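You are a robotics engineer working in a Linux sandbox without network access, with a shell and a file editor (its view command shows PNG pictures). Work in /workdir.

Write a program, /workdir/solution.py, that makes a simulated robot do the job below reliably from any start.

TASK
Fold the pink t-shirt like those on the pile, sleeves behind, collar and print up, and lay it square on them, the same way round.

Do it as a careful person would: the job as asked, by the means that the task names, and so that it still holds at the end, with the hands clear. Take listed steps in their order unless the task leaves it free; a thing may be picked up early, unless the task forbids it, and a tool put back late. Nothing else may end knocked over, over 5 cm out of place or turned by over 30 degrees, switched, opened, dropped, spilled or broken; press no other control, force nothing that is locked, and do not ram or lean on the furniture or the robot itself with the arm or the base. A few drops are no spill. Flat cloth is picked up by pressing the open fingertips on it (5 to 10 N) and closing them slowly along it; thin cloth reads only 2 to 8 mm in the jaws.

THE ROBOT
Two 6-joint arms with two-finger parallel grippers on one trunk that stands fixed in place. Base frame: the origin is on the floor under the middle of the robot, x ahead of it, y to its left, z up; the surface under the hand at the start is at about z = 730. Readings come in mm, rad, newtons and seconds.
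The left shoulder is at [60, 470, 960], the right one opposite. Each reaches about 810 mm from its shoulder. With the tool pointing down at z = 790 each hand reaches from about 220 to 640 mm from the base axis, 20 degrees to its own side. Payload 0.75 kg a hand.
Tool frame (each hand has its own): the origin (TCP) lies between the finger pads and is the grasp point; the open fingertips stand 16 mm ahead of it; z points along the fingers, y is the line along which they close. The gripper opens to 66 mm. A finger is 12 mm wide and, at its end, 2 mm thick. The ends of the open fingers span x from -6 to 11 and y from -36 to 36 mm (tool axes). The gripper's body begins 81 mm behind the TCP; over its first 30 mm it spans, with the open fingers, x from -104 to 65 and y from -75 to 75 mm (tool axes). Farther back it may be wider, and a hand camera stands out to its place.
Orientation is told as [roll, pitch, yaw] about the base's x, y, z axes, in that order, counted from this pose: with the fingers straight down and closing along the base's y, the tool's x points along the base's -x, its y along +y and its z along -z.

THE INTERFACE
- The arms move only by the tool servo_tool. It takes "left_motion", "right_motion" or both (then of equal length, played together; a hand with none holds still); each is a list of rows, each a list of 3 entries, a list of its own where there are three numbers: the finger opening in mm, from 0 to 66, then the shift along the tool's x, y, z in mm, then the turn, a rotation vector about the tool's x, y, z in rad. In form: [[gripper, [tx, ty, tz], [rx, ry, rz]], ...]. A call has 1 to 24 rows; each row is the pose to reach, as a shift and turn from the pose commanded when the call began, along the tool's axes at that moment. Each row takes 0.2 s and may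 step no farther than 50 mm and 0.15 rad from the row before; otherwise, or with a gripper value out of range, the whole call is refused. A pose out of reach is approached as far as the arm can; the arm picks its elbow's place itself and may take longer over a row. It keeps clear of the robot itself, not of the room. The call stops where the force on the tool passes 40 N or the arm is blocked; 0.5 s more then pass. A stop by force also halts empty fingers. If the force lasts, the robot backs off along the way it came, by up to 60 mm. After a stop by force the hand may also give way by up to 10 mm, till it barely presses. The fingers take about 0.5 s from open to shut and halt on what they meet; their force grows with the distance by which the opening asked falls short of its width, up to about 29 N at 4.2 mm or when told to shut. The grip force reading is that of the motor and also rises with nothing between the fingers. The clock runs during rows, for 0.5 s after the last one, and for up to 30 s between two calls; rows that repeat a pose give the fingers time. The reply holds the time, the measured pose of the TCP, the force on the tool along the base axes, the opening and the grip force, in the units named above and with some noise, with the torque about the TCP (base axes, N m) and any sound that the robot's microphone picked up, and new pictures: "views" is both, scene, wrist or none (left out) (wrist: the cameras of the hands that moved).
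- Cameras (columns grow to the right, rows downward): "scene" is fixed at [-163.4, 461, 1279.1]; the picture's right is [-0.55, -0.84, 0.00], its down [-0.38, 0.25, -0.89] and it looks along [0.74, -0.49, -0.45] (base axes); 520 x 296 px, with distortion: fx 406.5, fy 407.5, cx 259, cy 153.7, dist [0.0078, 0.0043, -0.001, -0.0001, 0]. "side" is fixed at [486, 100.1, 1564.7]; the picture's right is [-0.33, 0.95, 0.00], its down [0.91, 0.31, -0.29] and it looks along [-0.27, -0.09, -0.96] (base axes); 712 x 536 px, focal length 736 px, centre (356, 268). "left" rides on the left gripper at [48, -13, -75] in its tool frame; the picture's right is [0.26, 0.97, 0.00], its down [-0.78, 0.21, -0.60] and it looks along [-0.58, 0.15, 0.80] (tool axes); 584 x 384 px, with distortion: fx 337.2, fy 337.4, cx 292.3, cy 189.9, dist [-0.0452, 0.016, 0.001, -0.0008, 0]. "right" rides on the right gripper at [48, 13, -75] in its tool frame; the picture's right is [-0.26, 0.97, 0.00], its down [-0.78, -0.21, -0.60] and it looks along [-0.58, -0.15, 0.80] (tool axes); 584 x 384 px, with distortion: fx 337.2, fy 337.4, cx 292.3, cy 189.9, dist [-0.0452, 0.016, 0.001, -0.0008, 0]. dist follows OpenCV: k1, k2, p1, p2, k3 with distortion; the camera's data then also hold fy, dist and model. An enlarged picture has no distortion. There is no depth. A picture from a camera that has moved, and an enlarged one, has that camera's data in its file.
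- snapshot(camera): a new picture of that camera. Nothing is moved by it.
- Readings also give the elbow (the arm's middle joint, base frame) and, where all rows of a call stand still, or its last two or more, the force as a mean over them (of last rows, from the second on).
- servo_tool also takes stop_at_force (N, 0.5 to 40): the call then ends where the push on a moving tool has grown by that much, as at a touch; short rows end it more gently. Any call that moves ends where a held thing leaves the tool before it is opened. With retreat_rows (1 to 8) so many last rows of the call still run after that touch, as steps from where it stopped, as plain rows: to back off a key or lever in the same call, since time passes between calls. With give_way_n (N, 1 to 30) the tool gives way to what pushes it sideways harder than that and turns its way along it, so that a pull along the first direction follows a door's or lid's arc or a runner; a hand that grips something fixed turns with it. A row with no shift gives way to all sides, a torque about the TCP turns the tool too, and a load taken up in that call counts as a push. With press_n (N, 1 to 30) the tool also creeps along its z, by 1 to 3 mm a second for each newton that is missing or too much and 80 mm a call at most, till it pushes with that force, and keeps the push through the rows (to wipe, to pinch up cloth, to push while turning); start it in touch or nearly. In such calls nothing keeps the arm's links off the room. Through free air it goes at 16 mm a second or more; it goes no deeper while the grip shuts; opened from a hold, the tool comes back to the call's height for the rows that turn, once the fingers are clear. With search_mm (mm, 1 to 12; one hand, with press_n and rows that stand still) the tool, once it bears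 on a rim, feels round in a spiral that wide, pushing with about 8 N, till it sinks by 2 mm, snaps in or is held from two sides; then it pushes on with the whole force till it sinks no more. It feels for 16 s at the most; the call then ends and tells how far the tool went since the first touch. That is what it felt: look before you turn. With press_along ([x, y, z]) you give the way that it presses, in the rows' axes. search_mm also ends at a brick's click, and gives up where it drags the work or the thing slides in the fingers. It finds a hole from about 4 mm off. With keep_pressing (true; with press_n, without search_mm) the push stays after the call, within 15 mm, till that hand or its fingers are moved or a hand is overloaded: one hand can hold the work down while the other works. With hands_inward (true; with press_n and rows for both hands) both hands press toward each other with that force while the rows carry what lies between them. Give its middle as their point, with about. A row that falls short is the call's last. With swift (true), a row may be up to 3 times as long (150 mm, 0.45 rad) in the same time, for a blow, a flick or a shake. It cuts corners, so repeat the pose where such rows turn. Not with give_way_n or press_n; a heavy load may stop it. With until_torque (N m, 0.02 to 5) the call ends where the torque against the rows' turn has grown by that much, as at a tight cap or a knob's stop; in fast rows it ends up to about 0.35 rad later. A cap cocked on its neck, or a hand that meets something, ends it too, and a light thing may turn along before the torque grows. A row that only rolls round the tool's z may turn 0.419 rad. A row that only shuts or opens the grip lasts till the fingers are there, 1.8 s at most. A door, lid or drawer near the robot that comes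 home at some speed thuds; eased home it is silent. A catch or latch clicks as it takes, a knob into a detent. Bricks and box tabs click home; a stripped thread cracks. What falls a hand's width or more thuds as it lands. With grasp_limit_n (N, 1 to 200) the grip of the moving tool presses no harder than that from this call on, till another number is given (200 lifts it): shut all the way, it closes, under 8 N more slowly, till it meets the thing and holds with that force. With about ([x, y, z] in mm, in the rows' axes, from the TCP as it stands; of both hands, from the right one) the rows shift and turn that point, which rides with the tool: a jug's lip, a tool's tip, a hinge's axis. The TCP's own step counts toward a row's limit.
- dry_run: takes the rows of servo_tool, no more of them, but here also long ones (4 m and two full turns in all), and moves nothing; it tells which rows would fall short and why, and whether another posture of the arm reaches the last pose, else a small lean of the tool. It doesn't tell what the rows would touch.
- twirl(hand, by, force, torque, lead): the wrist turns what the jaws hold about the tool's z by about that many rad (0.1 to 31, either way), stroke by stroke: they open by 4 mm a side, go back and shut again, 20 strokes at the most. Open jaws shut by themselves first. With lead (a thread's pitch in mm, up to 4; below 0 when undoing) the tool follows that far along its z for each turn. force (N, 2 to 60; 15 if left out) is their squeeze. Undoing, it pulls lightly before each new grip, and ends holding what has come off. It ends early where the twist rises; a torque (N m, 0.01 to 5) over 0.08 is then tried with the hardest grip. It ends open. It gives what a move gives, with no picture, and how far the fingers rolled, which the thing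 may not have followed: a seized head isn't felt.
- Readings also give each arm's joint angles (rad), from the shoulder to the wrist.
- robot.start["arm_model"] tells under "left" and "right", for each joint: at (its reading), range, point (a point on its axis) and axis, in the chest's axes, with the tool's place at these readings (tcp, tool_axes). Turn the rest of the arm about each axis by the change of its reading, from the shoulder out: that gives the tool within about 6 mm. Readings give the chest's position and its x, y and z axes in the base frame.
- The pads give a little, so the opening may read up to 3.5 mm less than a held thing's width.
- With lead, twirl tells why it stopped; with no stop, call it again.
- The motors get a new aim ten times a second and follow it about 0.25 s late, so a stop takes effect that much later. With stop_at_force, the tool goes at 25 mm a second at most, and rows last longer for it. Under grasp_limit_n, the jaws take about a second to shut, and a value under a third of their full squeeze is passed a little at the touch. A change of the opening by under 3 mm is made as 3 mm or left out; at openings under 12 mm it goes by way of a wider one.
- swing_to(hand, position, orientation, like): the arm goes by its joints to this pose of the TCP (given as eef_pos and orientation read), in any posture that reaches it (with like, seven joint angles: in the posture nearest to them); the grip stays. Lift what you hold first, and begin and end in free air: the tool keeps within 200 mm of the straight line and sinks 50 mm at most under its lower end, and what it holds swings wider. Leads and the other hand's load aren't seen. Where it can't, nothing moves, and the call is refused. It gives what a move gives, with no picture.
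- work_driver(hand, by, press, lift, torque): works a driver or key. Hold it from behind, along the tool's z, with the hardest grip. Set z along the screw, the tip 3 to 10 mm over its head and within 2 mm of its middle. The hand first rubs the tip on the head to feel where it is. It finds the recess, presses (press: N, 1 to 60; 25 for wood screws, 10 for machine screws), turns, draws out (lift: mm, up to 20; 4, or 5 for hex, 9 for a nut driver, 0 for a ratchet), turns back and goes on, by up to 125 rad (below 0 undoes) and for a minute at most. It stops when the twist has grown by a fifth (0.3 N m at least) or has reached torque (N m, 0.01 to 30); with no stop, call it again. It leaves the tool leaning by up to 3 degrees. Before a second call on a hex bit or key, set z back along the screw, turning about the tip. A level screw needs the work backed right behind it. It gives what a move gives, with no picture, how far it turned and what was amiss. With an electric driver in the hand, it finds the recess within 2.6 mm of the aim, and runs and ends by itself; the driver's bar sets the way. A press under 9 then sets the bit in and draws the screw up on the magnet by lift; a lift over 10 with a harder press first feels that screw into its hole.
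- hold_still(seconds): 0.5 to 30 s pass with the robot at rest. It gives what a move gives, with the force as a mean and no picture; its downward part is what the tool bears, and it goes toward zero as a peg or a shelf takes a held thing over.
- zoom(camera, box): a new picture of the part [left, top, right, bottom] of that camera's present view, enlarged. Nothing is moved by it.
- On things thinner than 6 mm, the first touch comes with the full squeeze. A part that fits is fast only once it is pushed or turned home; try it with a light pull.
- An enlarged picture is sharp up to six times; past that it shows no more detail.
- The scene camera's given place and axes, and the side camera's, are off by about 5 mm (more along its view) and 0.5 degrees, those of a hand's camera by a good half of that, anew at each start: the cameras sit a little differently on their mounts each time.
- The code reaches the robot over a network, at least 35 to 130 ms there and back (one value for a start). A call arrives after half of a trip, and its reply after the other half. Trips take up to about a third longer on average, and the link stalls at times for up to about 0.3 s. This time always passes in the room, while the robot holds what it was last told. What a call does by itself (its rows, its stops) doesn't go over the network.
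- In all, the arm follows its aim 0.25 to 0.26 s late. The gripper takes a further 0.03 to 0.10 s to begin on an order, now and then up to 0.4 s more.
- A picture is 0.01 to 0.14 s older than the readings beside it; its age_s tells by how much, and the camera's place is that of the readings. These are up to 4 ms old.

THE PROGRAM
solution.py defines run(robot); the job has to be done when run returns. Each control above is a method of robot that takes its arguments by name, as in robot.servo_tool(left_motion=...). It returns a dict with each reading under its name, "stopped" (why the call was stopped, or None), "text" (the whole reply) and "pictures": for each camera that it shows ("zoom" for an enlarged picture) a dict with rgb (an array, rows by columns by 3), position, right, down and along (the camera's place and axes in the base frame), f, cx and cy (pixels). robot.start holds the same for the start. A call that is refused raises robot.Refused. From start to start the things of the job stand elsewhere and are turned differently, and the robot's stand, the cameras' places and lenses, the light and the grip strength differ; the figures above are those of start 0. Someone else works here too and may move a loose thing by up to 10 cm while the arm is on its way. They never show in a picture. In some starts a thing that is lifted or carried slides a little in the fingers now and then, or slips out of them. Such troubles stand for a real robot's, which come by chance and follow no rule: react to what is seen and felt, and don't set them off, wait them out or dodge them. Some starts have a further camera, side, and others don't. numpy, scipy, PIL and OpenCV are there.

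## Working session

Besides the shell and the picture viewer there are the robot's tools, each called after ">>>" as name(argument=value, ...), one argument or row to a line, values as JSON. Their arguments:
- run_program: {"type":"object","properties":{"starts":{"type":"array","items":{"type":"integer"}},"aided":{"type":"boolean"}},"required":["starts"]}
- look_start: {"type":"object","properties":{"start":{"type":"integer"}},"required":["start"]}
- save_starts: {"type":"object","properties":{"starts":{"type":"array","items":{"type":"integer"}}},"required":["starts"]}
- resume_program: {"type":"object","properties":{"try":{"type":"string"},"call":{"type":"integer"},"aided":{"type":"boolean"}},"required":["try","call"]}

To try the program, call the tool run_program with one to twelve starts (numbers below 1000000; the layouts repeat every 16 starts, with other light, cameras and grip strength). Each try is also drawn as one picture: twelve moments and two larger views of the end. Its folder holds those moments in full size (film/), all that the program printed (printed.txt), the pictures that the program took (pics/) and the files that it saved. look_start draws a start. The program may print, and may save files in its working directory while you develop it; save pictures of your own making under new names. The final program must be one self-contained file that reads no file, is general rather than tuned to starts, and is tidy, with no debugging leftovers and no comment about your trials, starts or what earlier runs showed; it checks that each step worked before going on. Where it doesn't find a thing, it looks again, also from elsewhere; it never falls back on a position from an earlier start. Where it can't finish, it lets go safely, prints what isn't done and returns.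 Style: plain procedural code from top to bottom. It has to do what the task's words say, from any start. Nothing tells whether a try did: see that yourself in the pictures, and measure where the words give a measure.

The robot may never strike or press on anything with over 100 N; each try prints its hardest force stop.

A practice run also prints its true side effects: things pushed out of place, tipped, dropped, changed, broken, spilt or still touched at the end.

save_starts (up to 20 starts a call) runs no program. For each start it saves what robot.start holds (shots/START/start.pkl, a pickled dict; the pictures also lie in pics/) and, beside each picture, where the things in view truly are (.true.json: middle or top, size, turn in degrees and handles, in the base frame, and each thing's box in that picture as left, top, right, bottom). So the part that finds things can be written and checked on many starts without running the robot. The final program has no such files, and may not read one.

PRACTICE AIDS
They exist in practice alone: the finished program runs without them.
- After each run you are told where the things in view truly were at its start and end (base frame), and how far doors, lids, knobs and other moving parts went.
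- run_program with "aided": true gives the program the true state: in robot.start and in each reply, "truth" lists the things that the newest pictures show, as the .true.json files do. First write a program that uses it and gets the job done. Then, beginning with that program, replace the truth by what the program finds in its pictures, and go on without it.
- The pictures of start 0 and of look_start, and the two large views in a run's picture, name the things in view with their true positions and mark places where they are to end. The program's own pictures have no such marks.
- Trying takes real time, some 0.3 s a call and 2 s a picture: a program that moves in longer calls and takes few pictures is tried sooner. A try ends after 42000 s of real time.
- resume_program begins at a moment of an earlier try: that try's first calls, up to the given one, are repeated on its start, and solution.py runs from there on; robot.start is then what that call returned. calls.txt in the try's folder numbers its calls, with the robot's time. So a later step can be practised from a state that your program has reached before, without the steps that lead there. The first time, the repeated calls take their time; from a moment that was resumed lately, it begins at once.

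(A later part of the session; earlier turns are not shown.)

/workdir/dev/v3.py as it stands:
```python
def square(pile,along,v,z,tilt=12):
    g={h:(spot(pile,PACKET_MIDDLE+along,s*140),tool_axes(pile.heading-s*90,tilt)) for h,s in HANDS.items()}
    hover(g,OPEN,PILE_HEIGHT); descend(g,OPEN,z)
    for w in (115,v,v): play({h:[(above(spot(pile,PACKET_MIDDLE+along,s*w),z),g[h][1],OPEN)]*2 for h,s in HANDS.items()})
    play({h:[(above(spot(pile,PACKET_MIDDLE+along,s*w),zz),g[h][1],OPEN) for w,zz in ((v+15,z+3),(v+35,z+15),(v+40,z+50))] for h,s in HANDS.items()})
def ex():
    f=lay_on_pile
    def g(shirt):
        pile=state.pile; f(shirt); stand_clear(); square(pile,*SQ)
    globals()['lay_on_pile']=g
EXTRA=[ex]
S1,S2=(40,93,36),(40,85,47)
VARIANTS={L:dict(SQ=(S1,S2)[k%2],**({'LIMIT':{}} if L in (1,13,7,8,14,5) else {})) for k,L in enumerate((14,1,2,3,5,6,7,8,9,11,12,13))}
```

View /workdir/dev/a.png

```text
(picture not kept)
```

```bash
cd /workdir/dev; f(){ awk -v a="$2" -v b="$3" '$0~a{n++} n>=b' ../runs/$1/log.txt | grep -v "TRUE green\|search\|refine" | sed 's/F\[[^]]*\]//g; s/agreement.*->/ag/' | cut -c1-150 | head -$4; }; f 024_start21 " slide_shirt .*->" 2 32; echo; f 024_start24 " fold_side .*->" 1 20; echo;  f 023_start24 " fold_side .*->" 1 20 | tail -12
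```

```text
 43.1 slide_shirt (S(440,14,-9,0,89,0,-50,2),[400,40],90) -> S(403,64,83,0,89,0,-50,2)
 43.1   TRUE slide_shirt [[212,-145,732],[541,-187,732],[663,127,732],[186,175,696],[420,239,732]] [401,46,732] 754
 45.9     . 8  l[336,244,806]w44.0/0 r[280,-113,816]w44.0/0
 45.9 ag (0.99,0.04)
 47.4     . 3  l[329,249,755]w44.0/0 r[275,-117,753]w44.0/0
 48.4     . 2  l[329,250,740]w44.0/0 r[276,-116,741]w44.0/0
 49.6     . 3 P l[330,249,736]w43.8/0 r[277,-117,734]w43.9/0
 50.8     . 3 P l[330,249,736]w43.9/0 r[277,-117,733]w43.9/0
 53.4     . 10 P l[345,245,736]w1.8/33 r[293,-121,733]w3.3/33
 54.8     . 4 P l[334,250,736]w44.0/1 r[293,-120,733]w3.3/33
 56.0     . 3 P l[335,248,735]w43.7/0 r[293,-120,733]w3.3/33
 58.5     . 10 P l[346,246,736]w2.3/5 r[294,-121,733]w3.3/32
 60.6     . 2  l[346,246,736]w44.0/0 r[296,-122,733]w43.8/0
 62.0     . 4  l[343,251,793]w44.2/0 r[293,-129,789]w44.3/0
 62.0 let_go ({l[329,248],r[276,-118]},44) -> S(403,-580,21,2,89,0,225,34)
 62.0 pinch ({l[329,248],r[276,-118]},44,2.50,2,6,[0,0]) -> False
 64.3     . 8  l[355,211,1070]w66.0/0 r[326,-111,1074]w66.0/0
 64.3 ag (0.99,0.01)
 64.3 ag (1.00,0.01)
 64.3 ag (0.99,0.01)
 67.1     . 8  l[317,215,805]w44.0/0 r[269,-131,803]w44.0/0
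 67.1 ag (0.98,0.02)
 68.4     . 2  l[312,221,763]w44.0/0 r[265,-129,764]w44.0/0
 69.4     . 2  l[312,221,749]w44.0/0 r[266,-127,748]w44.0/0
 70.6     . 3 P l[311,222,740]w44.0/0 r[267,-126,740]w44.0/0
 71.8     . 3 P l[311,222,736]w43.9/0 r[268,-125,734]w44.0/0
 74.4     . 10 P l[329,217,736]w5.2/4 r[283,-129,734]w3.4/33
 75.6     . 3  l[327,221,761]w5.0/4 r[284,-132,755]w3.4/33
 75.6 pinch ({l[312,222],r[266,-129]},44,2.50,10,6,[0,0]) -> True
 78.1     . 9  l[477,207,893]w5.0/3 r[430,-150,895]w3.4/34
 80.5     . 9  l[337,224,740]w5.1/4 r[290,-136,737]w3.4/33
 86.7     . 2  l[338,224,740]w24.1/0 r[287,-138,736]w24.4/0

 64.4 fold_side (S(396,41,87,0,89,0,-50,2)) -> S(384,47,87,1,81,-5,-50,10)
 64.4   TRUE fold_side [[334,-173,732],[544,-183,732],[651,157,732],[432,164,731],[417,254,732]] [426,54,735] 756
 67.5     . 9  l[489,210,802]w43.6/0 r[468,-149,802]w44.0/0
 67.5 ag (0.99,0.00)
 68.8     . 2  l[498,212,768]w43.6/0 r[476,-150,769]w44.0/0
 69.8     . 2  l[493,215,749]w43.6/0 r[473,-155,747]w44.0/0
 71.0     . 3 P l[493,216,740]w43.6/0 r[472,-155,738]w44.0/0
 72.2     . 3 P l[495,215,736]w43.6/0 r[473,-155,732]w44.0/0
 74.8     . 10 P l[482,218,736]w3.5/12 r[460,-155,732]w3.7/9
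 76.0     . 3  l[469,221,753]w3.5/12 r[448,-158,746]w3.5/9
 76.0 pinch ({l[493,215],r[471,-155]},44,2.50,10,6,[0,0]) -> True
 78.5     . 9  l[328,226,891]w3.5/12 r[305,-148,892]w3.5/8
 81.1     . 9  l[473,216,747]w3.5/12 r[451,-155,748]w3.5/9
 82.2     . 2  l[474,215,747]w23.5/0 r[452,-154,747]w23.5/0
 83.7     . 4  l[470,219,803]w23.5/0 r[449,-158,803]w23.5/0
 83.7 let_go ({l1,r-1}) -> S(315,-590,5,2,89,0,225,34)
 86.4     . 9  l[338,203,1064]w66.0/0 r[308,-114,1068]w65.3/0
 86.4 ag (1.00,0.00)
 86.4 ag (0.98,0.14)
 86.4 ag (1.00,0.00)

 71.7     . 3 P l[487,218,737]w44.0/0 r[476,-151,732]w44.0/0
 74.3     . 10 P l[474,222,737]w3.3/28 r[464,-152,732]w3.7/28
 75.5     . 3  l[462,224,754]w3.3/28 r[451,-155,746]w3.7/28
 75.5 pinch ({l[486,218],r[475,-152]},44,2.50,10,6,[0,0]) -> True
 78.0     . 9  l[321,229,891]w3.3/28 r[309,-145,892]w3.7/28
 80.5     . 9  l[466,220,747]w3.3/28 r[455,-152,748]w3.7/28
 81.7     . 2  l[468,220,747]w24.4/0 r[456,-154,748]w23.8/0
 83.1     . 4  l[463,223,804]w24.4/0 r[454,-157,803]w23.8/0
 83.1 let_go ({l1,r-1}) -> S(315,-589,5,2,89,0,225,34)
 85.8     . 9  l[336,206,1064]w66.0/0 r[307,-111,1070]w66.0/0
 85.8 ag (1.00,0.00)
 85.8 ag (0.98,0.13)
```

```bash
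cd /workdir/dev; wc -l core.py tail.py v3.py; cat core.py
```

```text
  863 core.py
   65 tail.py
   13 v3.py
  941 total
"""Fold the pink t-shirt like those on the pile and lay it square on them.

The shirt is turned across the table, both sides are folded under, and the
strip is lifted by its middle and laid on the pile, the hem half underneath.
That takes both hands, so the pile is drawn within their reach and then put back.

Lengths are in mm and headings in degrees. A place on a shirt is (u, v): u runs
from the hem to the collar and v to the left of the middle line.
"""
from collections import namedtuple
from types import SimpleNamespace

import cv2
import numpy as np
from scipy import ndimage, optimize
from scipy.spatial.transform import Rotation

HANDS = {"left": 1, "right": -1}
UP = np.array([0.0, 0.0, 1.0])
DOWNWARD = np.diag([-1.0, 1.0, -1.0])
TABLE = 730.0
PILE_HEIGHT = 42.0
OPEN = 66.0

# Corners of the gripper, from the fingertips in tool axes.
GRIPPER = np.array([(x, y, z) for x in (-28, 28) for y in (-75, 75) for z in (-97, -130)]
                   + [(x, y, z) for x, z in ((66, -92), (-104, -97), (-104, -135)) for y in (-22, 22)]
                   + [(x, y, -55) for x in (-18, 22) for y in (-35, 35)], float)
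LEANS = np.radians([(x, y, 0) for x in range(-70, 71, 5) for y in range(-70, 71, 5)])

# Likely errors of a camera (place, turn) and of its arm (place, joint angles).
CAMERA_ERRORS = np.r_[[3.0] * 3, [0.006] * 3]
ARM_ERRORS = np.r_[[5.0] * 3, np.radians([1, 1, 1, 3, 2.5, 3])]

# Left half of the shirt's outline, and the middle and radius of its print.
OUTLINE = np.array([(0, -50), (0, 166.5), (262, 167), (249, 204), (340, 258), (347, 252), (380, 200),
                    (409, 141), (438, 68), (449, 55), (437, 28), (434, 0), (434, -50)], np.float32)
OUTLINE_DISTANCE = np.array([[-cv2.pointPolygonTest(np.vstack([OUTLINE[1:-1], OUTLINE[-2:0:-1] * np.float32([1, -1])]), (u, v), True)
                              for v in range(0, 400, 2)] for u in range(-150, 600, 2)])
PRINT_U, PRINT_RADIUS = 290, 54
MIDDLE = 225
PACKET_MIDDLE = 337

CELL = 5
GRID = np.stack(np.meshgrid(np.arange(0, 850, CELL), np.arange(-850, 650, CELL), indexing="ij"), -1)

HEM_LINE, SHOULDER_LINE = 81, 74
SIDE_LIFT, SIDE_REACH = 158, 145
FOLD_U, FOLD_IN, SPREAD = 207, 44, 2
PEEL = 40
LIMIT = {"grasp_limit_n": 25}
HANG_TILT = 45
HALF_PRESS, HALF_LEAST = 7, 4.4
HEM_U = 28
STRIP_PLACE, STRIP_HEADING = np.array([420.0, 118.0]), 5
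PILE_PLACE, PILE_HEADING = np.array([390.0, -145.0]), 19

# A shirt lies with (MIDDLE, 0) at (x, y) and shows from u = start on. Of its sides, none, the left
# or both are folded, at v = width there and at v = width + taper at the collar.
Shirt = namedtuple("Shirt", "x y heading folds width taper start height")
FLAT = Shirt(450, 0, 0, 0, 89, 0, -50, 2)
FOLDED = Shirt(330, -400, 0, 2, 89, 0, MIDDLE, PILE_HEIGHT - 8)

state = SimpleNamespace()


class Trouble(Exception):
    """A step didn't work."""


# ---------------------------------------------------------------- geometry

def direction(heading):
    angle = np.radians(heading)
    return np.stack([np.cos(angle), np.sin(angle)], -1)


def heading_of(vector):
    return np.degrees(np.arctan2(vector[1], vector[0]))


def wrapped(degrees):
    return (degrees + 180) % 360 - 180


def above(xy, height):
    xy = np.asarray(xy, float)
    return np.concatenate([xy, np.full(xy.shape[:-1] + (1,), TABLE + height)], -1)


def turned(vector):
    return Rotation.from_rotvec(vector).as_matrix()


def turn_between(a, b):
    return Rotation.from_matrix(a.T @ b).as_rotvec()


def tool_axes(yaw, tilt=0):
    """Fingers closing across yaw, their tips level and tilted toward it."""
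    angles = np.stack(np.broadcast_arrays(yaw, -np.asarray(tilt)), -1)
    return Rotation.from_euler("ZY", angles, degrees=True).as_matrix() @ DOWNWARD


def lean_and_yaw(hand, tool):
    """A tool's lean from upright, and its yaw counted from the middle of the wrist's range."""
    axis = np.cross(-UP, tool[:, 2])
    lean = axis * np.arccos(np.clip(-tool[2, 2], -1, 1)) / (np.linalg.norm(axis) + 1e-9)
    middle = -30 * HANDS[hand]
    return np.r_[lean, np.radians(middle + wrapped(heading_of(-turned(-lean) @ tool[:, 0]) - middle))]


def leaned(tool, heading, degrees):
    return turned(np.r_[direction(heading - 90), 0] * np.radians(degrees)) @ tool


def spot(shirt, u, v=0):
    u, v = np.asarray(u, float)[..., None], np.asarray(v, float)[..., None]
    return (shirt.x, shirt.y) + (u - MIDDLE) * direction(shirt.heading) + v * direction(shirt.heading + 90)


def on_shirt(shirt, points):
    offset = points - np.array([shirt.x, shirt.y])
    return offset @ direction(shirt.heading) + MIDDLE, offset @ direction(shirt.heading + 90)


def middle_of(shirt):
    return spot(shirt, PACKET_MIDDLE if shirt.start > 0 else MIDDLE)


def placed(shirt, place, heading):
    """The same shirt with its middle at this place."""
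    x, y = place - middle_of(shirt._replace(x=0, y=0, heading=heading))
    return shirt._replace(x=x, y=y, heading=heading)


def lies_at(shirt, place, heading, distance, turn):
    return np.linalg.norm(place - middle_of(shirt)) < distance and abs(wrapped(heading - shirt.heading)) < turn


def half_width(shirt, u):
    return shirt.width + shirt.taper * (u / MIDDLE - 1)


def outside(shirt, points):
    """How far the points lie outside the shirt's outline; negative within it."""
    u, v = on_shirt(shirt, points)
    whole = ndimage.map_coordinates(OUTLINE_DISTANCE, [(u + 150) / 2, abs(v) / 2], order=1, mode="nearest")
    edge = half_width(shirt, u)
    return np.max([whole, shirt.start - u, v - edge, -v - edge][:2 + shirt.folds], 0)


def curve(corners, step):
    """Evenly spaced points along a line with rounded corners, eased at its ends."""
    points = np.array(corners, float)
    for _ in range(2):
        cuts = np.stack([0.75 * points[:-1] + 0.25 * points[1:], 0.25 * points[:-1] + 0.75 * points[1:]], 1)
        points = np.vstack([points[0], *cuts, points[-1]])
    length = np.r_[0, np.cumsum(np.linalg.norm(np.diff(points, axis=0), axis=1))]
    stops = eased(length[-1] / step) * length[-1]
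    return np.stack([np.interp(stops, length, column) for column in points.T], 1)


def eased(steps):
    sizes = np.r_[0.5, np.ones(max(int(np.ceil(steps)) - 1, 0)), 0.5]
    return np.cumsum(sizes) / sizes.sum()


# ---------------------------------------------------------------- the arms

def arm(hand, tip, tool):
    """Joint axes, points on them and joint angles for fingertip poses."""
    shoulder = np.array([60, 470 * HANDS[hand], 960.0])
    wrist = tip - 216 * tool[..., 2] - shoulder
    radius, span = np.hypot(wrist[..., 0], wrist[..., 1]), np.linalg.norm(wrist, axis=-1)
    bent = np.minimum(span, 604)
    slope = np.arctan2(radius, wrist[..., 2])
    upper = slope - np.arccos(np.clip((306 ** 2 + bent ** 2 - 300 ** 2) / (612 * bent), -1, 1))
    lower = slope + np.arccos(np.clip((300 ** 2 + bent ** 2 - 306 ** 2) / (600 * bent), -1, 1))
    outward = wrist * [1, 1, 0] / radius[..., None]
    elbow = 306 * (outward * np.sin(upper)[..., None] + UP * np.cos(upper)[..., None])
    forearm = outward * np.sin(lower)[..., None] + UP * np.cos(lower)[..., None]
    across = np.cross(UP, outward)
    hinge = np.cross(forearm, tool[..., 2])
    sine = np.linalg.norm(hinge, axis=-1)
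    axes = (UP, across, across, forearm, hinge / (sine[..., None] + 1e-9), tool[..., 2])
    points = (0 * wrist, 0 * wrist, elbow, wrist, wrist, wrist)
    return SimpleNamespace(
        axes=np.stack(np.broadcast_arrays(*axes), -2), points=np.stack(points, -2) + shoulder, span=span, upper=upper,
        twist=np.arctan2((np.cross(across, hinge) * forearm).sum(-1), (across * hinge).sum(-1)),
        bend=np.arctan2(sine, (forearm * tool[..., 2]).sum(-1)),
        roll=np.arctan2((hinge * tool[..., 0]).sum(-1), (hinge * tool[..., 1]).sum(-1)))


def strain(hand, tip, tool):
    """By about how many mm poses pass the arm's limits or near the trunk, wall or table."""
    joints = arm(hand, tip, tool)
    body = np.asarray(tip)[..., None, :] + np.einsum("...ij,kj->...ki", tool, GRIPPER)
    excess = np.broadcast_arrays(
        joints.span - 585, (joints.upper - 1.38) * 400, (0.3 - joints.bend) * 200, (joints.bend - 2.05) * 200,
        (abs(joints.twist) - 1.9) * 100, (abs(joints.roll) - 2.85) * 200,
        np.minimum(195 - body[..., 0], 850 - body[..., 2]).max(-1),
        body[..., 0].max(-1) - state.wall, TABLE + 15 - body[..., 2].min(-1), 0)
    return np.max(excess, 0)


def reading(hand):
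    """The fingertips' place and the tool's axes as the motors tell them."""
    tool = Rotation.from_euler("xyz", state.reply[hand + "_orientation"]).as_matrix() @ DOWNWARD
    return np.array(state.reply[hand + "_eef_pos"]) + 16 * tool[:, 2], tool


def misreading(joints, tip, errors):
    """The shift and turn from a pose as read to the true one."""
    shift = errors[6:9] + errors[9:] @ np.cross(joints.axes, tip - joints.points)
    return shift, turned(errors[9:] @ joints.axes)


def pose(hand):
    tip, tool = reading(hand)
    shift, turn = misreading(arm(hand, tip, tool), tip, state.errors[hand])
    return tip + shift, turn @ tool


def as_read(hand, tip, tool):
    read_tip, read_tool = tip, tool
    for _ in range(2):
        shift, turn = misreading(arm(hand, read_tip, read_tool), read_tip, state.errors[hand])
        read_tip, read_tool = tip - shift, turn.T @ tool
    return read_tip, read_tool


def play(paths, per_call=24, **options):
    """Take the hands along their lists of (fingertip place, tool axes, opening).

    Each call starts from the readings, so short calls keep closer to the path.
    """
    ahead = [{hand: (*as_read(hand, tip, tool), gap) for hand, (tip, tool, gap) in zip(paths, stop)}
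             for stop in zip(*paths.values())]
    hitches = 0
    while ahead:
        begin = last = {hand: reading(hand) for hand in paths}
        rows, passed = [], []
        for index, stop in enumerate(ahead):
            moves = {hand: (stop[hand][0] - last[hand][0], turn_between(last[hand][1], stop[hand][1])) for hand in paths}
            parts = 1 + int(max(max(np.linalg.norm(shift) / 47, np.linalg.norm(turn) / 0.148) for shift, turn in moves.values()))
            for share in np.arange(1, parts + 1) / parts:
                rows.append({hand: (last[hand][0] + shift * share, last[hand][1] @ turned(turn * share), stop[hand][2])
                             for hand, (shift, turn) in moves.items()})
                passed.append(index + (share == 1))
            last = stop
        rows = rows[:int(np.ceil(len(rows) / np.ceil(len(rows) / per_call)))]
        motions = {}
        for hand, (tip0, tool0) in begin.items():
            motions[hand + "_motion"] = [
                [float(gap), (tool0.T @ (tip - tip0 - 16 * (tool - tool0)[:, 2])).tolist(), turn_between(tool0, tool).tolist()]
                for tip, tool, gap in (row[hand] for row in rows)]
            state.gap[hand] = rows[-1][hand][2]
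        state.reply = state.robot.servo_tool(views="none", **motions, **options)
        reached = passed[len(rows) - 1]
        stopped = state.reply["stopped"]
        if stopped or "out of reach" in state.reply["text"]:
            hitches += 1
            if hitches > 4 or (stopped and "left the tool" not in state.reply["text"]):
                raise Trouble("an arm was stopped on its way")
            misses = [sum(np.linalg.norm(row[hand][0] - reading(hand)[0]) + abs(row[hand][2] - state.reply[hand + "_grip_width"])
                          + 100 * np.linalg.norm(turn_between(row[hand][1], reading(hand)[1])) for hand in paths) for row in rows]
            reached = max(passed[int(np.argmin(misses))], 1)
        ahead = ahead[reached:]


def within_reach(hand, tips, tools):
    """The tools along a path, leaned smoothly and no more than reach and room demand."""
    size = (LEANS ** 2).sum(1)
    change = 12 * ((LEANS[:, None] - LEANS) ** 2).sum(-1)
    cost, came_from, leans = np.where(size == 0, 0, 1e9), [], turned(LEANS)
    for tip, tool in zip(tips, tools):
        total = cost + change
        came_from.append(total.argmin(1))
        cost = total.min(1) + size + strain(hand, tip, leans @ tool) ** 2 / 4
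    chosen = [cost.argmin()]
    for earlier in came_from[:0:-1]:
        chosen.append(earlier[chosen[-1]])
    lean = LEANS[chosen[::-1]]
    lean[1:-1] = (lean[:-2] + 2 * lean[1:-1] + lean[2:]) / 4
    return turned(lean) @ np.array(tools)


def follow(tips, tools=None, gap=None, per_call=24):
    """Take the fingertips along these points while the tools turn to the given axes."""
    paths = {}
    for hand, points in tips.items():
        now = pose(hand)[1]
        turns = np.linspace(lean_and_yaw(hand, now), lean_and_yaw(hand, tools[hand] if tools else now), len(points) + 1)[1:]
        wanted = turned(turns[:, :3]) @ tool_axes(np.degrees(turns[:, 3]))
        paths[hand] = [(tip, tool, state.gap[hand] if gap is None else gap)
                       for tip, tool in zip(points, within_reach(hand, points, wanted))]
    play(paths, per_call)


def move(goals, gap=None, step=42):
    """Take each hand straight to its (fingertip place, tool axes)."""
    now = {hand: pose(hand) for hand in goals}
    shares = eased(max(max(np.linalg.norm(tip - now[hand][0]) / step,
                           np.linalg.norm(lean_and_yaw(hand, tool) - lean_and_yaw(hand, now[hand][1])) / 0.135)
                       for hand, (tip, tool) in goals.items()))
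    follow({hand: now[hand][0] + np.outer(shares, tip - now[hand][0]) for hand, (tip, _) in goals.items()},
           {hand: tool for hand, (_, tool) in goals.items()}, gap)


def shift_by(shifts, gap=None, step=25):
    move({hand: (pose(hand)[0] + shift, pose(hand)[1]) for hand, shift in shifts.items()}, gap, step)


def set_fingers(hands, gaps, **options):
    play({hand: [(*pose(hand), gap) for gap in gaps] for hand in hands}, **options)


def level_tool(hand, xy, yaw, tilt=0):
    """Axes near these with which both fingertips can press on the table at xy."""
    turns, tilts = (grid.ravel() for grid in np.meshgrid(np.arange(-30, 31, 3), np.arange(-45, 46, 3)))
    tools = tool_axes(yaw + turns, tilts)
    return tools[np.argmin(strain(hand, above(xy, -15), tools) ** 2 + (turns / 15) ** 2 + ((tilts - tilt) / 30) ** 2)]


def hover(grips, gap, height=0):
    move({hand: (above(xy, height + 70), tool) for hand, (xy, tool) in grips.items()}, gap)


def descend(grips, gap, height):
    for clearance in (16, 0):
        play({hand: [(above(xy, height + clearance), tool, gap)] * 2 for hand, (xy, tool) in grips.items()})


def let_go(hands, gap=24):
    set_fingers(hands, [gap] * 2)
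    shift_by({hand: 30 * UP - 40 * pose(hand)[1][:, 2] for hand in hands})


# ---------------------------------------------------------------- seeing

def describe(camera, picture):
    """Sort a picture's pixels into pink, green and those that the robot hides."""
    lens = np.array([[picture["f"], 0, picture["cx"]], [0, picture.get("fy", picture["f"]), picture["cy"]], [0, 0, 1]])
< truncated lines 350-581 >
...costs["right"]
    total += (np.hypot(u[:, None] + u - 2 * MIDDLE, v[:, None] + v) / 60) ** 2
    total += (np.maximum(260 - np.hypot(u[:, None] - u, v[:, None] - v), 0) / 30) ** 2
    total += 10 * ((abs(v[:, None]) < 25) | (abs(v) < 25) | (v[:, None] * v > 0))
    for lying in (shirt, goal):
        places = spot(lying, u, v)
        total += (np.maximum(60 - (places[:, None, 1] - places[:, 1]), 0) / 10) ** 2
    chosen = np.unravel_index(total.argmin(), total.shape)
    return {hand: (spot(shirt, u[k], v[k]), tools[hand][k]) for hand, k in zip(HANDS, chosen)}


def carry_along(hands, begin, shifts, turns, **options):
    """Move the hands as one body: they turn about the point begin while it shifts."""
    centre, spins = np.r_[begin, 0], turned(np.outer(np.radians(turns), UP))
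    play({hand: [(centre + np.r_[shift, 0] + spin @ (pose(hand)[0] - centre), spin @ pose(hand)[1], state.gap[hand])
                 for shift, spin in zip(shifts, spins)] for hand in hands}, **options)


def press(hands, newtons):
    """Options for a move in which these hands keep pressing straight down."""
    down = np.mean([-UP @ pose(hand)[1] for hand in hands], 0)
    return {"press_n": newtons, "press_along": (down / np.linalg.norm(down)).tolist()}


def press_down(grips, gap, height, newtons):
    """Set the fingertips on the cloth, till they sink no farther."""
    descend(grips, gap, height + 8)
    for _ in range(3):
        before = {hand: pose(hand)[0][2] for hand in grips}
        set_fingers(grips, [gap] * 3, **press(grips, newtons))
        if all(before[hand] - pose(hand)[0][2] < 7 for hand in grips):
            return


def slide_shirt(shirt, place, heading):
    """Slide and turn the shirt on the table under both hands' fingertips."""
    for _ in range(4):
        if lies_at(shirt, place, heading, 30, 8):
            return shirt
        goal = placed(shirt, place, heading)
        grips = sliding_grips(shirt, goal)
        hover(grips, 24)
        if still_there("pink", shirt, HANDS):
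            press_down(grips, 24, shirt.height, 5)
            way, turn = place - middle_of(shirt), heading - shirt.heading
            shares = eased(max(abs(turn) / 7, np.linalg.norm(way) / 15))
            carry_along(HANDS, middle_of(shirt), np.outer(1 - (1 - shares) ** 2, way), shares * turn, **press(HANDS, 5))
            shift_by(dict.fromkeys(HANDS, 70 * UP), step=35)
            shirt = goal
        shirt = find("pink", [shirt])
    raise Trouble("the pink t-shirt couldn't be turned")


def thickness(hand):
    """What the fingers hold, as a firm grip would read it."""
    return state.reply[hand + "_grip_width"] - 0.05 * max(25 - state.reply[hand + "_gripper_force"], 0)


def work_fingers(hands, gaps, drift, newtons):
    """Open or close the pressing fingers; the hands shift by drift for each mm that the fingers close."""
    play({hand: [(pose(hand)[0] + np.r_[drift, 0] * (state.gap[hand] - gap) + pose(hand)[1][:, 0] * 0.1 * row, pose(hand)[1], gap)
                 for row, gap in enumerate(gaps)] for hand in hands}, **LIMIT, **press(hands, newtons))


def holding(hands):
    return all(thickness(hand) > 1.4 for hand in hands)


def pinch(grips, gap, least, height, newtons, drift=np.zeros(2)):
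    """Press the open fingertips on the cloth, close them and lift a little; tell whether they hold it."""
    hands = list(grips)
    press_down(grips, gap, height, newtons)
    for attempt in range(3):
        work_fingers(hands, [*range(gap - 5, 7, -5), 5, 0, 0], drift, min(newtons + 2 * attempt, 10))
        hands = [hand for hand in hands if thickness(hand) < least]
        if not hands or attempt == 2 or (attempt == 1 and not holding(hands)):
            break
        work_fingers(hands, np.linspace(0, gap, 5)[1:], drift, 3)
        set_fingers(hands, [gap] * 3, **press(hands, min(newtons + 2 * attempt + 2, 10)))
    if holding(grips):
        play({hand: [(pose(hand)[0] + UP * rise, pose(hand)[1], 0) for rise in (10, 22, 34)] for hand in grips})
    if holding(grips):
        return True
    let_go(grips, gap)
    return False


def fold_side(shirt):
    """Lift the next side along its fold line, let the flap hang, and lay the shirt back on top of it."""
    folds, gap = shirt.folds + 1, 44
    side = 1 if folds == 1 else -1
    for attempt in range(4):
        ends = {"left": (398 - 6 * attempt, SHOULDER_LINE), "right": (HEM_U + 10 * attempt, HEM_LINE)}
        if shirt.folds:
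            ends = {hand: (u, v + np.clip(80 - half_width(shirt, u), -6, 14)) for hand, (u, v) in ends.items()}
        inward = -side * direction(shirt.heading + 90)
        places = {hand: spot(shirt, u, side * (v + gap / 2)) for hand, (u, v) in ends.items()}
        grips = {hand: (xy, level_tool(hand, xy, shirt.heading - 90 - 90 * HANDS[hand])) for hand, xy in places.items()}
        hover(grips, gap)
        if still_there("pink", shirt, HANDS) and pinch(grips, gap, 2.5, shirt.height, 6, inward / 2):
            line = {hand: spot(shirt, u + 3 * HANDS[hand], side * v) for hand, (u, v) in ends.items()}
            reach, lift = SIDE_REACH, SIDE_LIFT
            for corners in ([(0, 15), (8, 40), (0.35 * reach, 0.72 * lift), (0.8 * reach, lift), (reach, lift)],
                            [(reach, lift), (reach - 22, lift - 42), (0.42 * reach, 46), (12, 17), (-6, 12)]):
                follow({hand: np.array([above(line[hand] + inward * d, z) for d, z in curve(corners, 28)]) for hand in HANDS},
                       {hand: tool for hand, (_, tool) in grips.items()})
            let_go(HANDS)
        shirt = find("pink", [shirt._replace(folds=folds, height=10), shirt])
        if shirt.folds == folds and shirt.width < 115:
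            return shirt
        shirt = shirt._replace(folds=folds - 1)
    raise Trouble("a side of it didn't fold under")


def draw_pile():
    """Slide the pile under the right hand's fingertips to where both hands reach over it."""
    for _ in range(5):
        pile, centre = state.pile, middle_of(state.pile)
        if lies_at(pile, PILE_PLACE, PILE_HEADING, 22, 9):
            return
        grips = {"right": (centre, level_tool("right", centre, pile.heading + 60))}
        hover(grips, OPEN, PILE_HEIGHT)
        if still_there("green", pile, list(grips)):
            state.home = state.home or pile
            press_down(grips, OPEN, PILE_HEIGHT, 9)
            way, turn = (PILE_PLACE - centre) * 1.03, PILE_HEADING - pile.heading
            shares = eased(max(np.linalg.norm(way) / 18, abs(turn) / 5))
            carry_along(grips, centre, np.outer(shares, way), shares * turn, **press(grips, 9))
            shift_by({"right": 70 * UP}, step=35)
            pile = placed(pile, PILE_PLACE, PILE_HEADING)
        state.pile = find("green", [pile], ["right"], spread=45)
    if not lies_at(state.pile, PILE_PLACE, PILE_HEADING, 45, 20):
        raise Trouble("the pile couldn't be drawn within reach")


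def carry_strip(corners, apart, step, tilt, lean, per_call=24):
    """Take the strip's fold through corners of (place, height, heading), held at v = apart on either side."""
    points = curve([(*xy, height, heading) for xy, height, heading in corners], step)
    heading = points[-1, 3]
    follow({hand: above(points[:, :2] + side * (apart + SPREAD) * direction(points[:, 3] + 90), 0) + np.outer(points[:, 2], UP)
            for hand, side in HANDS.items()},
           {hand: leaned(tool_axes(heading - side * 90, tilt), heading, lean) for hand, side in HANDS.items()}, per_call=per_call)


def lift_strip(shirt):
    """Pinch the strip where it is to fold in half and raise it till both halves hang; tell where it is held."""
    gap = 50
    for _ in range(4):
        apart = max(shirt.width - FOLD_IN, 42)
        places = {hand: spot(shirt, FOLD_U, side * apart) for hand, side in HANDS.items()}
        grips = {hand: (xy, tool_axes(shirt.heading - HANDS[hand] * 90, 36)) for hand, xy in places.items()}
        hover(grips, gap)
        if agreement(take_views(["scene"]), "green", state.pile, 20)[1] > 0.25:
            state.pile = find_pile()
            draw_pile()
        elif still_there("pink", shirt, HANDS) and pinch(grips, gap, HALF_LEAST, shirt.height, HALF_PRESS):
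            low, high = ((spot(shirt, FOLD_U + along), height, shirt.heading) for along, height in ((0, 20), (0.6 * PEEL, 130)))
            carry_strip([low, high], apart, 30, 40, 4)
            if holding(HANDS):
                return shirt, apart
            carry_strip([high, low], apart, 30, 36, 0)
            let_go(HANDS)
        shirt = find("pink", [shirt])
    raise Trouble("it couldn't be lifted by its middle")


def lay_on_pile(shirt):
    """Lift the strip by its middle and lay it on the pile, from the collar end to the fold."""
    shirt, apart = lift_strip(shirt)
    pile = state.pile
    rise = [(spot(shirt, FOLD_U + along), height, shirt.heading) for along, height in ((0.6 * PEEL, 130), (PEEL, 220), (PEEL, 300), (PEEL, 327))]
    top, landed, low, down = ((spot(pile, PACKET_MIDDLE + along), PILE_HEIGHT + height, pile.heading)
                              for along, height in ((135, 280), (65, 200), (-70, 50), (-96, 18)))
    carry_strip([*rise, top], apart, 30, HANG_TILT, 12)
    if not holding(HANDS):
        raise Trouble("it slipped out of the fingers")
    carry_strip([top, landed], apart, 15, HANG_TILT, 12, per_call=2)
    carry_strip([landed, low, down], apart, 24, 37, 12, per_call=4)
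    let_go(HANDS)
    state.pile, state.top = pile._replace(height=PILE_HEIGHT + 22), "pink"
    state.pile = find("pink", [state.pile], tolerance=0.25)
    if not lies_at(state.pile, middle_of(pile), pile.heading, 25, 15):
        raise Trouble("it came to lie askew")


def push_plan(pile, side):
    """A push on one side of the pile, along a gentle curve toward its home, and what it leaves to do."""
    normal, depth = pile.heading + side, 92 if side % 180 else 114
    centre, shares = middle_of(pile), eased(11)

    def path(values):
        steps = np.diff(shares, prepend=0) * values[0]
        bends = np.repeat(values[1:], 3) * steps
        return np.cumsum(direction(normal + np.cumsum(bends) - bends / 2) * steps[:, None], 0), np.cumsum(bends)

    def miss(values):
        shifts, turns = path(values)
        return np.r_[(centre + shifts[-1] - middle_of(state.home)) / 15, (pile.heading + turns[-1] - state.home.heading) / 8, 3 * values[1:]]

    fit = optimize.least_squares(miss, [50, 0, 0, 0, 0], bounds=([5] + [-0.24] * 4, [520] + [0.24] * 4), x_scale=[1000, 1, 1, 1, 1])
    shifts, turns = path(fit.x)
    contact = centre - depth * direction(normal) - 95 * fit.x[1:].mean() * direction(normal + 90)
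    begin = contact - 28 * direction(normal)
    spins = turned(np.outer(np.radians(turns), UP))
    tips = np.vstack([above(begin, 8), above(centre + shifts, 8) + spins @ np.r_[contact - centre, 0]])
    tilts = np.arange(28, -1, -2)
    tools = np.concatenate([tool_axes(normal, tilts), tool_axes(normal + 180, -tilts)])
    strains = strain("right", tips[:, None], np.concatenate([tools[None], spins[:, None] @ tools])).max(0)
    best = np.argmin(strains + np.tile(28 - tilts, 2) / 4)
    return SimpleNamespace(begin=begin, contact=contact, tool=tools[best], shifts=shifts, turns=turns, normal=normal,
                           cost=fit.cost + (strains[best] / 12) ** 2 + (side > 0))


def push_pile(pile):
    """Push the pile toward its home with the right hand's two fingertips; tell where it should be now."""
    push = min((push_plan(pile, side) for side in (-90, 0, 90, 180)), key=lambda plan: plan.cost)
    grips = {"right": (push.begin, push.tool)}
    hover(grips, OPEN, 30)
    descend(grips, OPEN, 11)
    if pose("right")[0][2] > TABLE + 25:
        shift_by({"right": 90 * UP})
        return pile
    play({"right": [(above(xy, 11), push.tool, OPEN) for xy in np.linspace(push.begin, push.contact, 3)[1:]]})
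    rows = np.linspace(0, 11, max(round(np.linalg.norm(push.shifts[-1]) / 16), 3))
    x, y, turns = (np.interp(rows, range(12), column) for column in (*push.shifts.T, push.turns))
    carry_along(grips, middle_of(pile), np.c_[x, y], turns, per_call=8)
    back = np.r_[direction(push.normal + turns[-1]) * -30, 0]
    follow({"right": pose("right")[0] + np.array([back / 2, back, back + 45 * UP, back + 90 * UP])})
    return placed(pile, middle_of(pile) + push.shifts[-1], pile.heading + turns[-1])


def put_pile_back():
    if state.home is None:
        return
    pile, place = state.pile, middle_of(state.home)
    for attempt in range(5):
        if lies_at(pile, place, state.home.heading, 20 + 4 * attempt, 14 + 3 * attempt):
            return
        pile = find(state.top, [push_pile(pile)], ["right"], spread=21, tolerance=0.25, turn=140)
    if not lies_at(pile, place, state.home.heading, 42, 26):
        raise Trouble("it didn't follow the pushes")


def work_place(shirt, pile):
    """Where the flat shirt can turn clear of the wall and the pile."""
    corners = spot(pile, np.linspace(MIDDLE, 449, 9), 105)
    room = np.sqrt(np.maximum(295 ** 2 - (corners[:, 0] - 400) ** 2, 0))
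    return np.array([400, np.clip(max((corners[:, 1] + room).max(), min(shirt.y + 90, 40)), -40, 140)])


def fold_and_stack():
    shirt = survey()
    state.wall = spot(shirt, 449)[0] + 35
    state.pile = find_pile()
    if shirt.y < -45:
        shirt = slide_shirt(shirt, np.array([min(shirt.x, 440), 20]), shirt.heading)
    shirt = slide_shirt(shirt, work_place(shirt, state.pile), 90)
    shirt = fold_side(fold_side(shirt))
    shirt = slide_shirt(shirt, STRIP_PLACE, STRIP_HEADING)
    draw_pile()
    lay_on_pile(shirt)


def stand_clear():
    """Lower and let go of any cloth still held, and take the hands up and to their sides."""
    shut = [hand for hand in HANDS if state.gap[hand] == 0]
    if shut:
        shift_by({hand: UP * min(TABLE + 100 - pose(hand)[0][2], 0) for hand in shut})
        let_go(shut, OPEN)
    low = [hand for hand in HANDS if pose(hand)[0][2] < TABLE + 140]
    if low:
        shift_by({hand: UP * (TABLE + 150 - pose(hand)[0][2]) for hand in low})
    move({hand: (np.array([330, 380 * side, 1020.0]), tool_axes(-side * 60)) for hand, side in HANDS.items()})


def run(robot):
    state.robot, state.reply, state.wall = robot, robot.start, 680
    state.gap = dict.fromkeys(HANDS, OPEN)
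    state.errors = {"left": np.zeros(15), "right": np.zeros(15), "scene": np.zeros(6)}
    state.pile, state.home, state.top = None, None, "green"
    for step, failure in ((fold_and_stack, "The pink t-shirt isn't folded square on the pile"),
                          (stand_clear, "The hands aren't clear"),
                          (put_pile_back, "The pile isn't back in its place"),
                          (stand_clear, "The hands aren't clear")):
        try:
            step()
        except (Trouble, robot.Refused) as trouble:
            print("%s: %s." % (failure, trouble))
```

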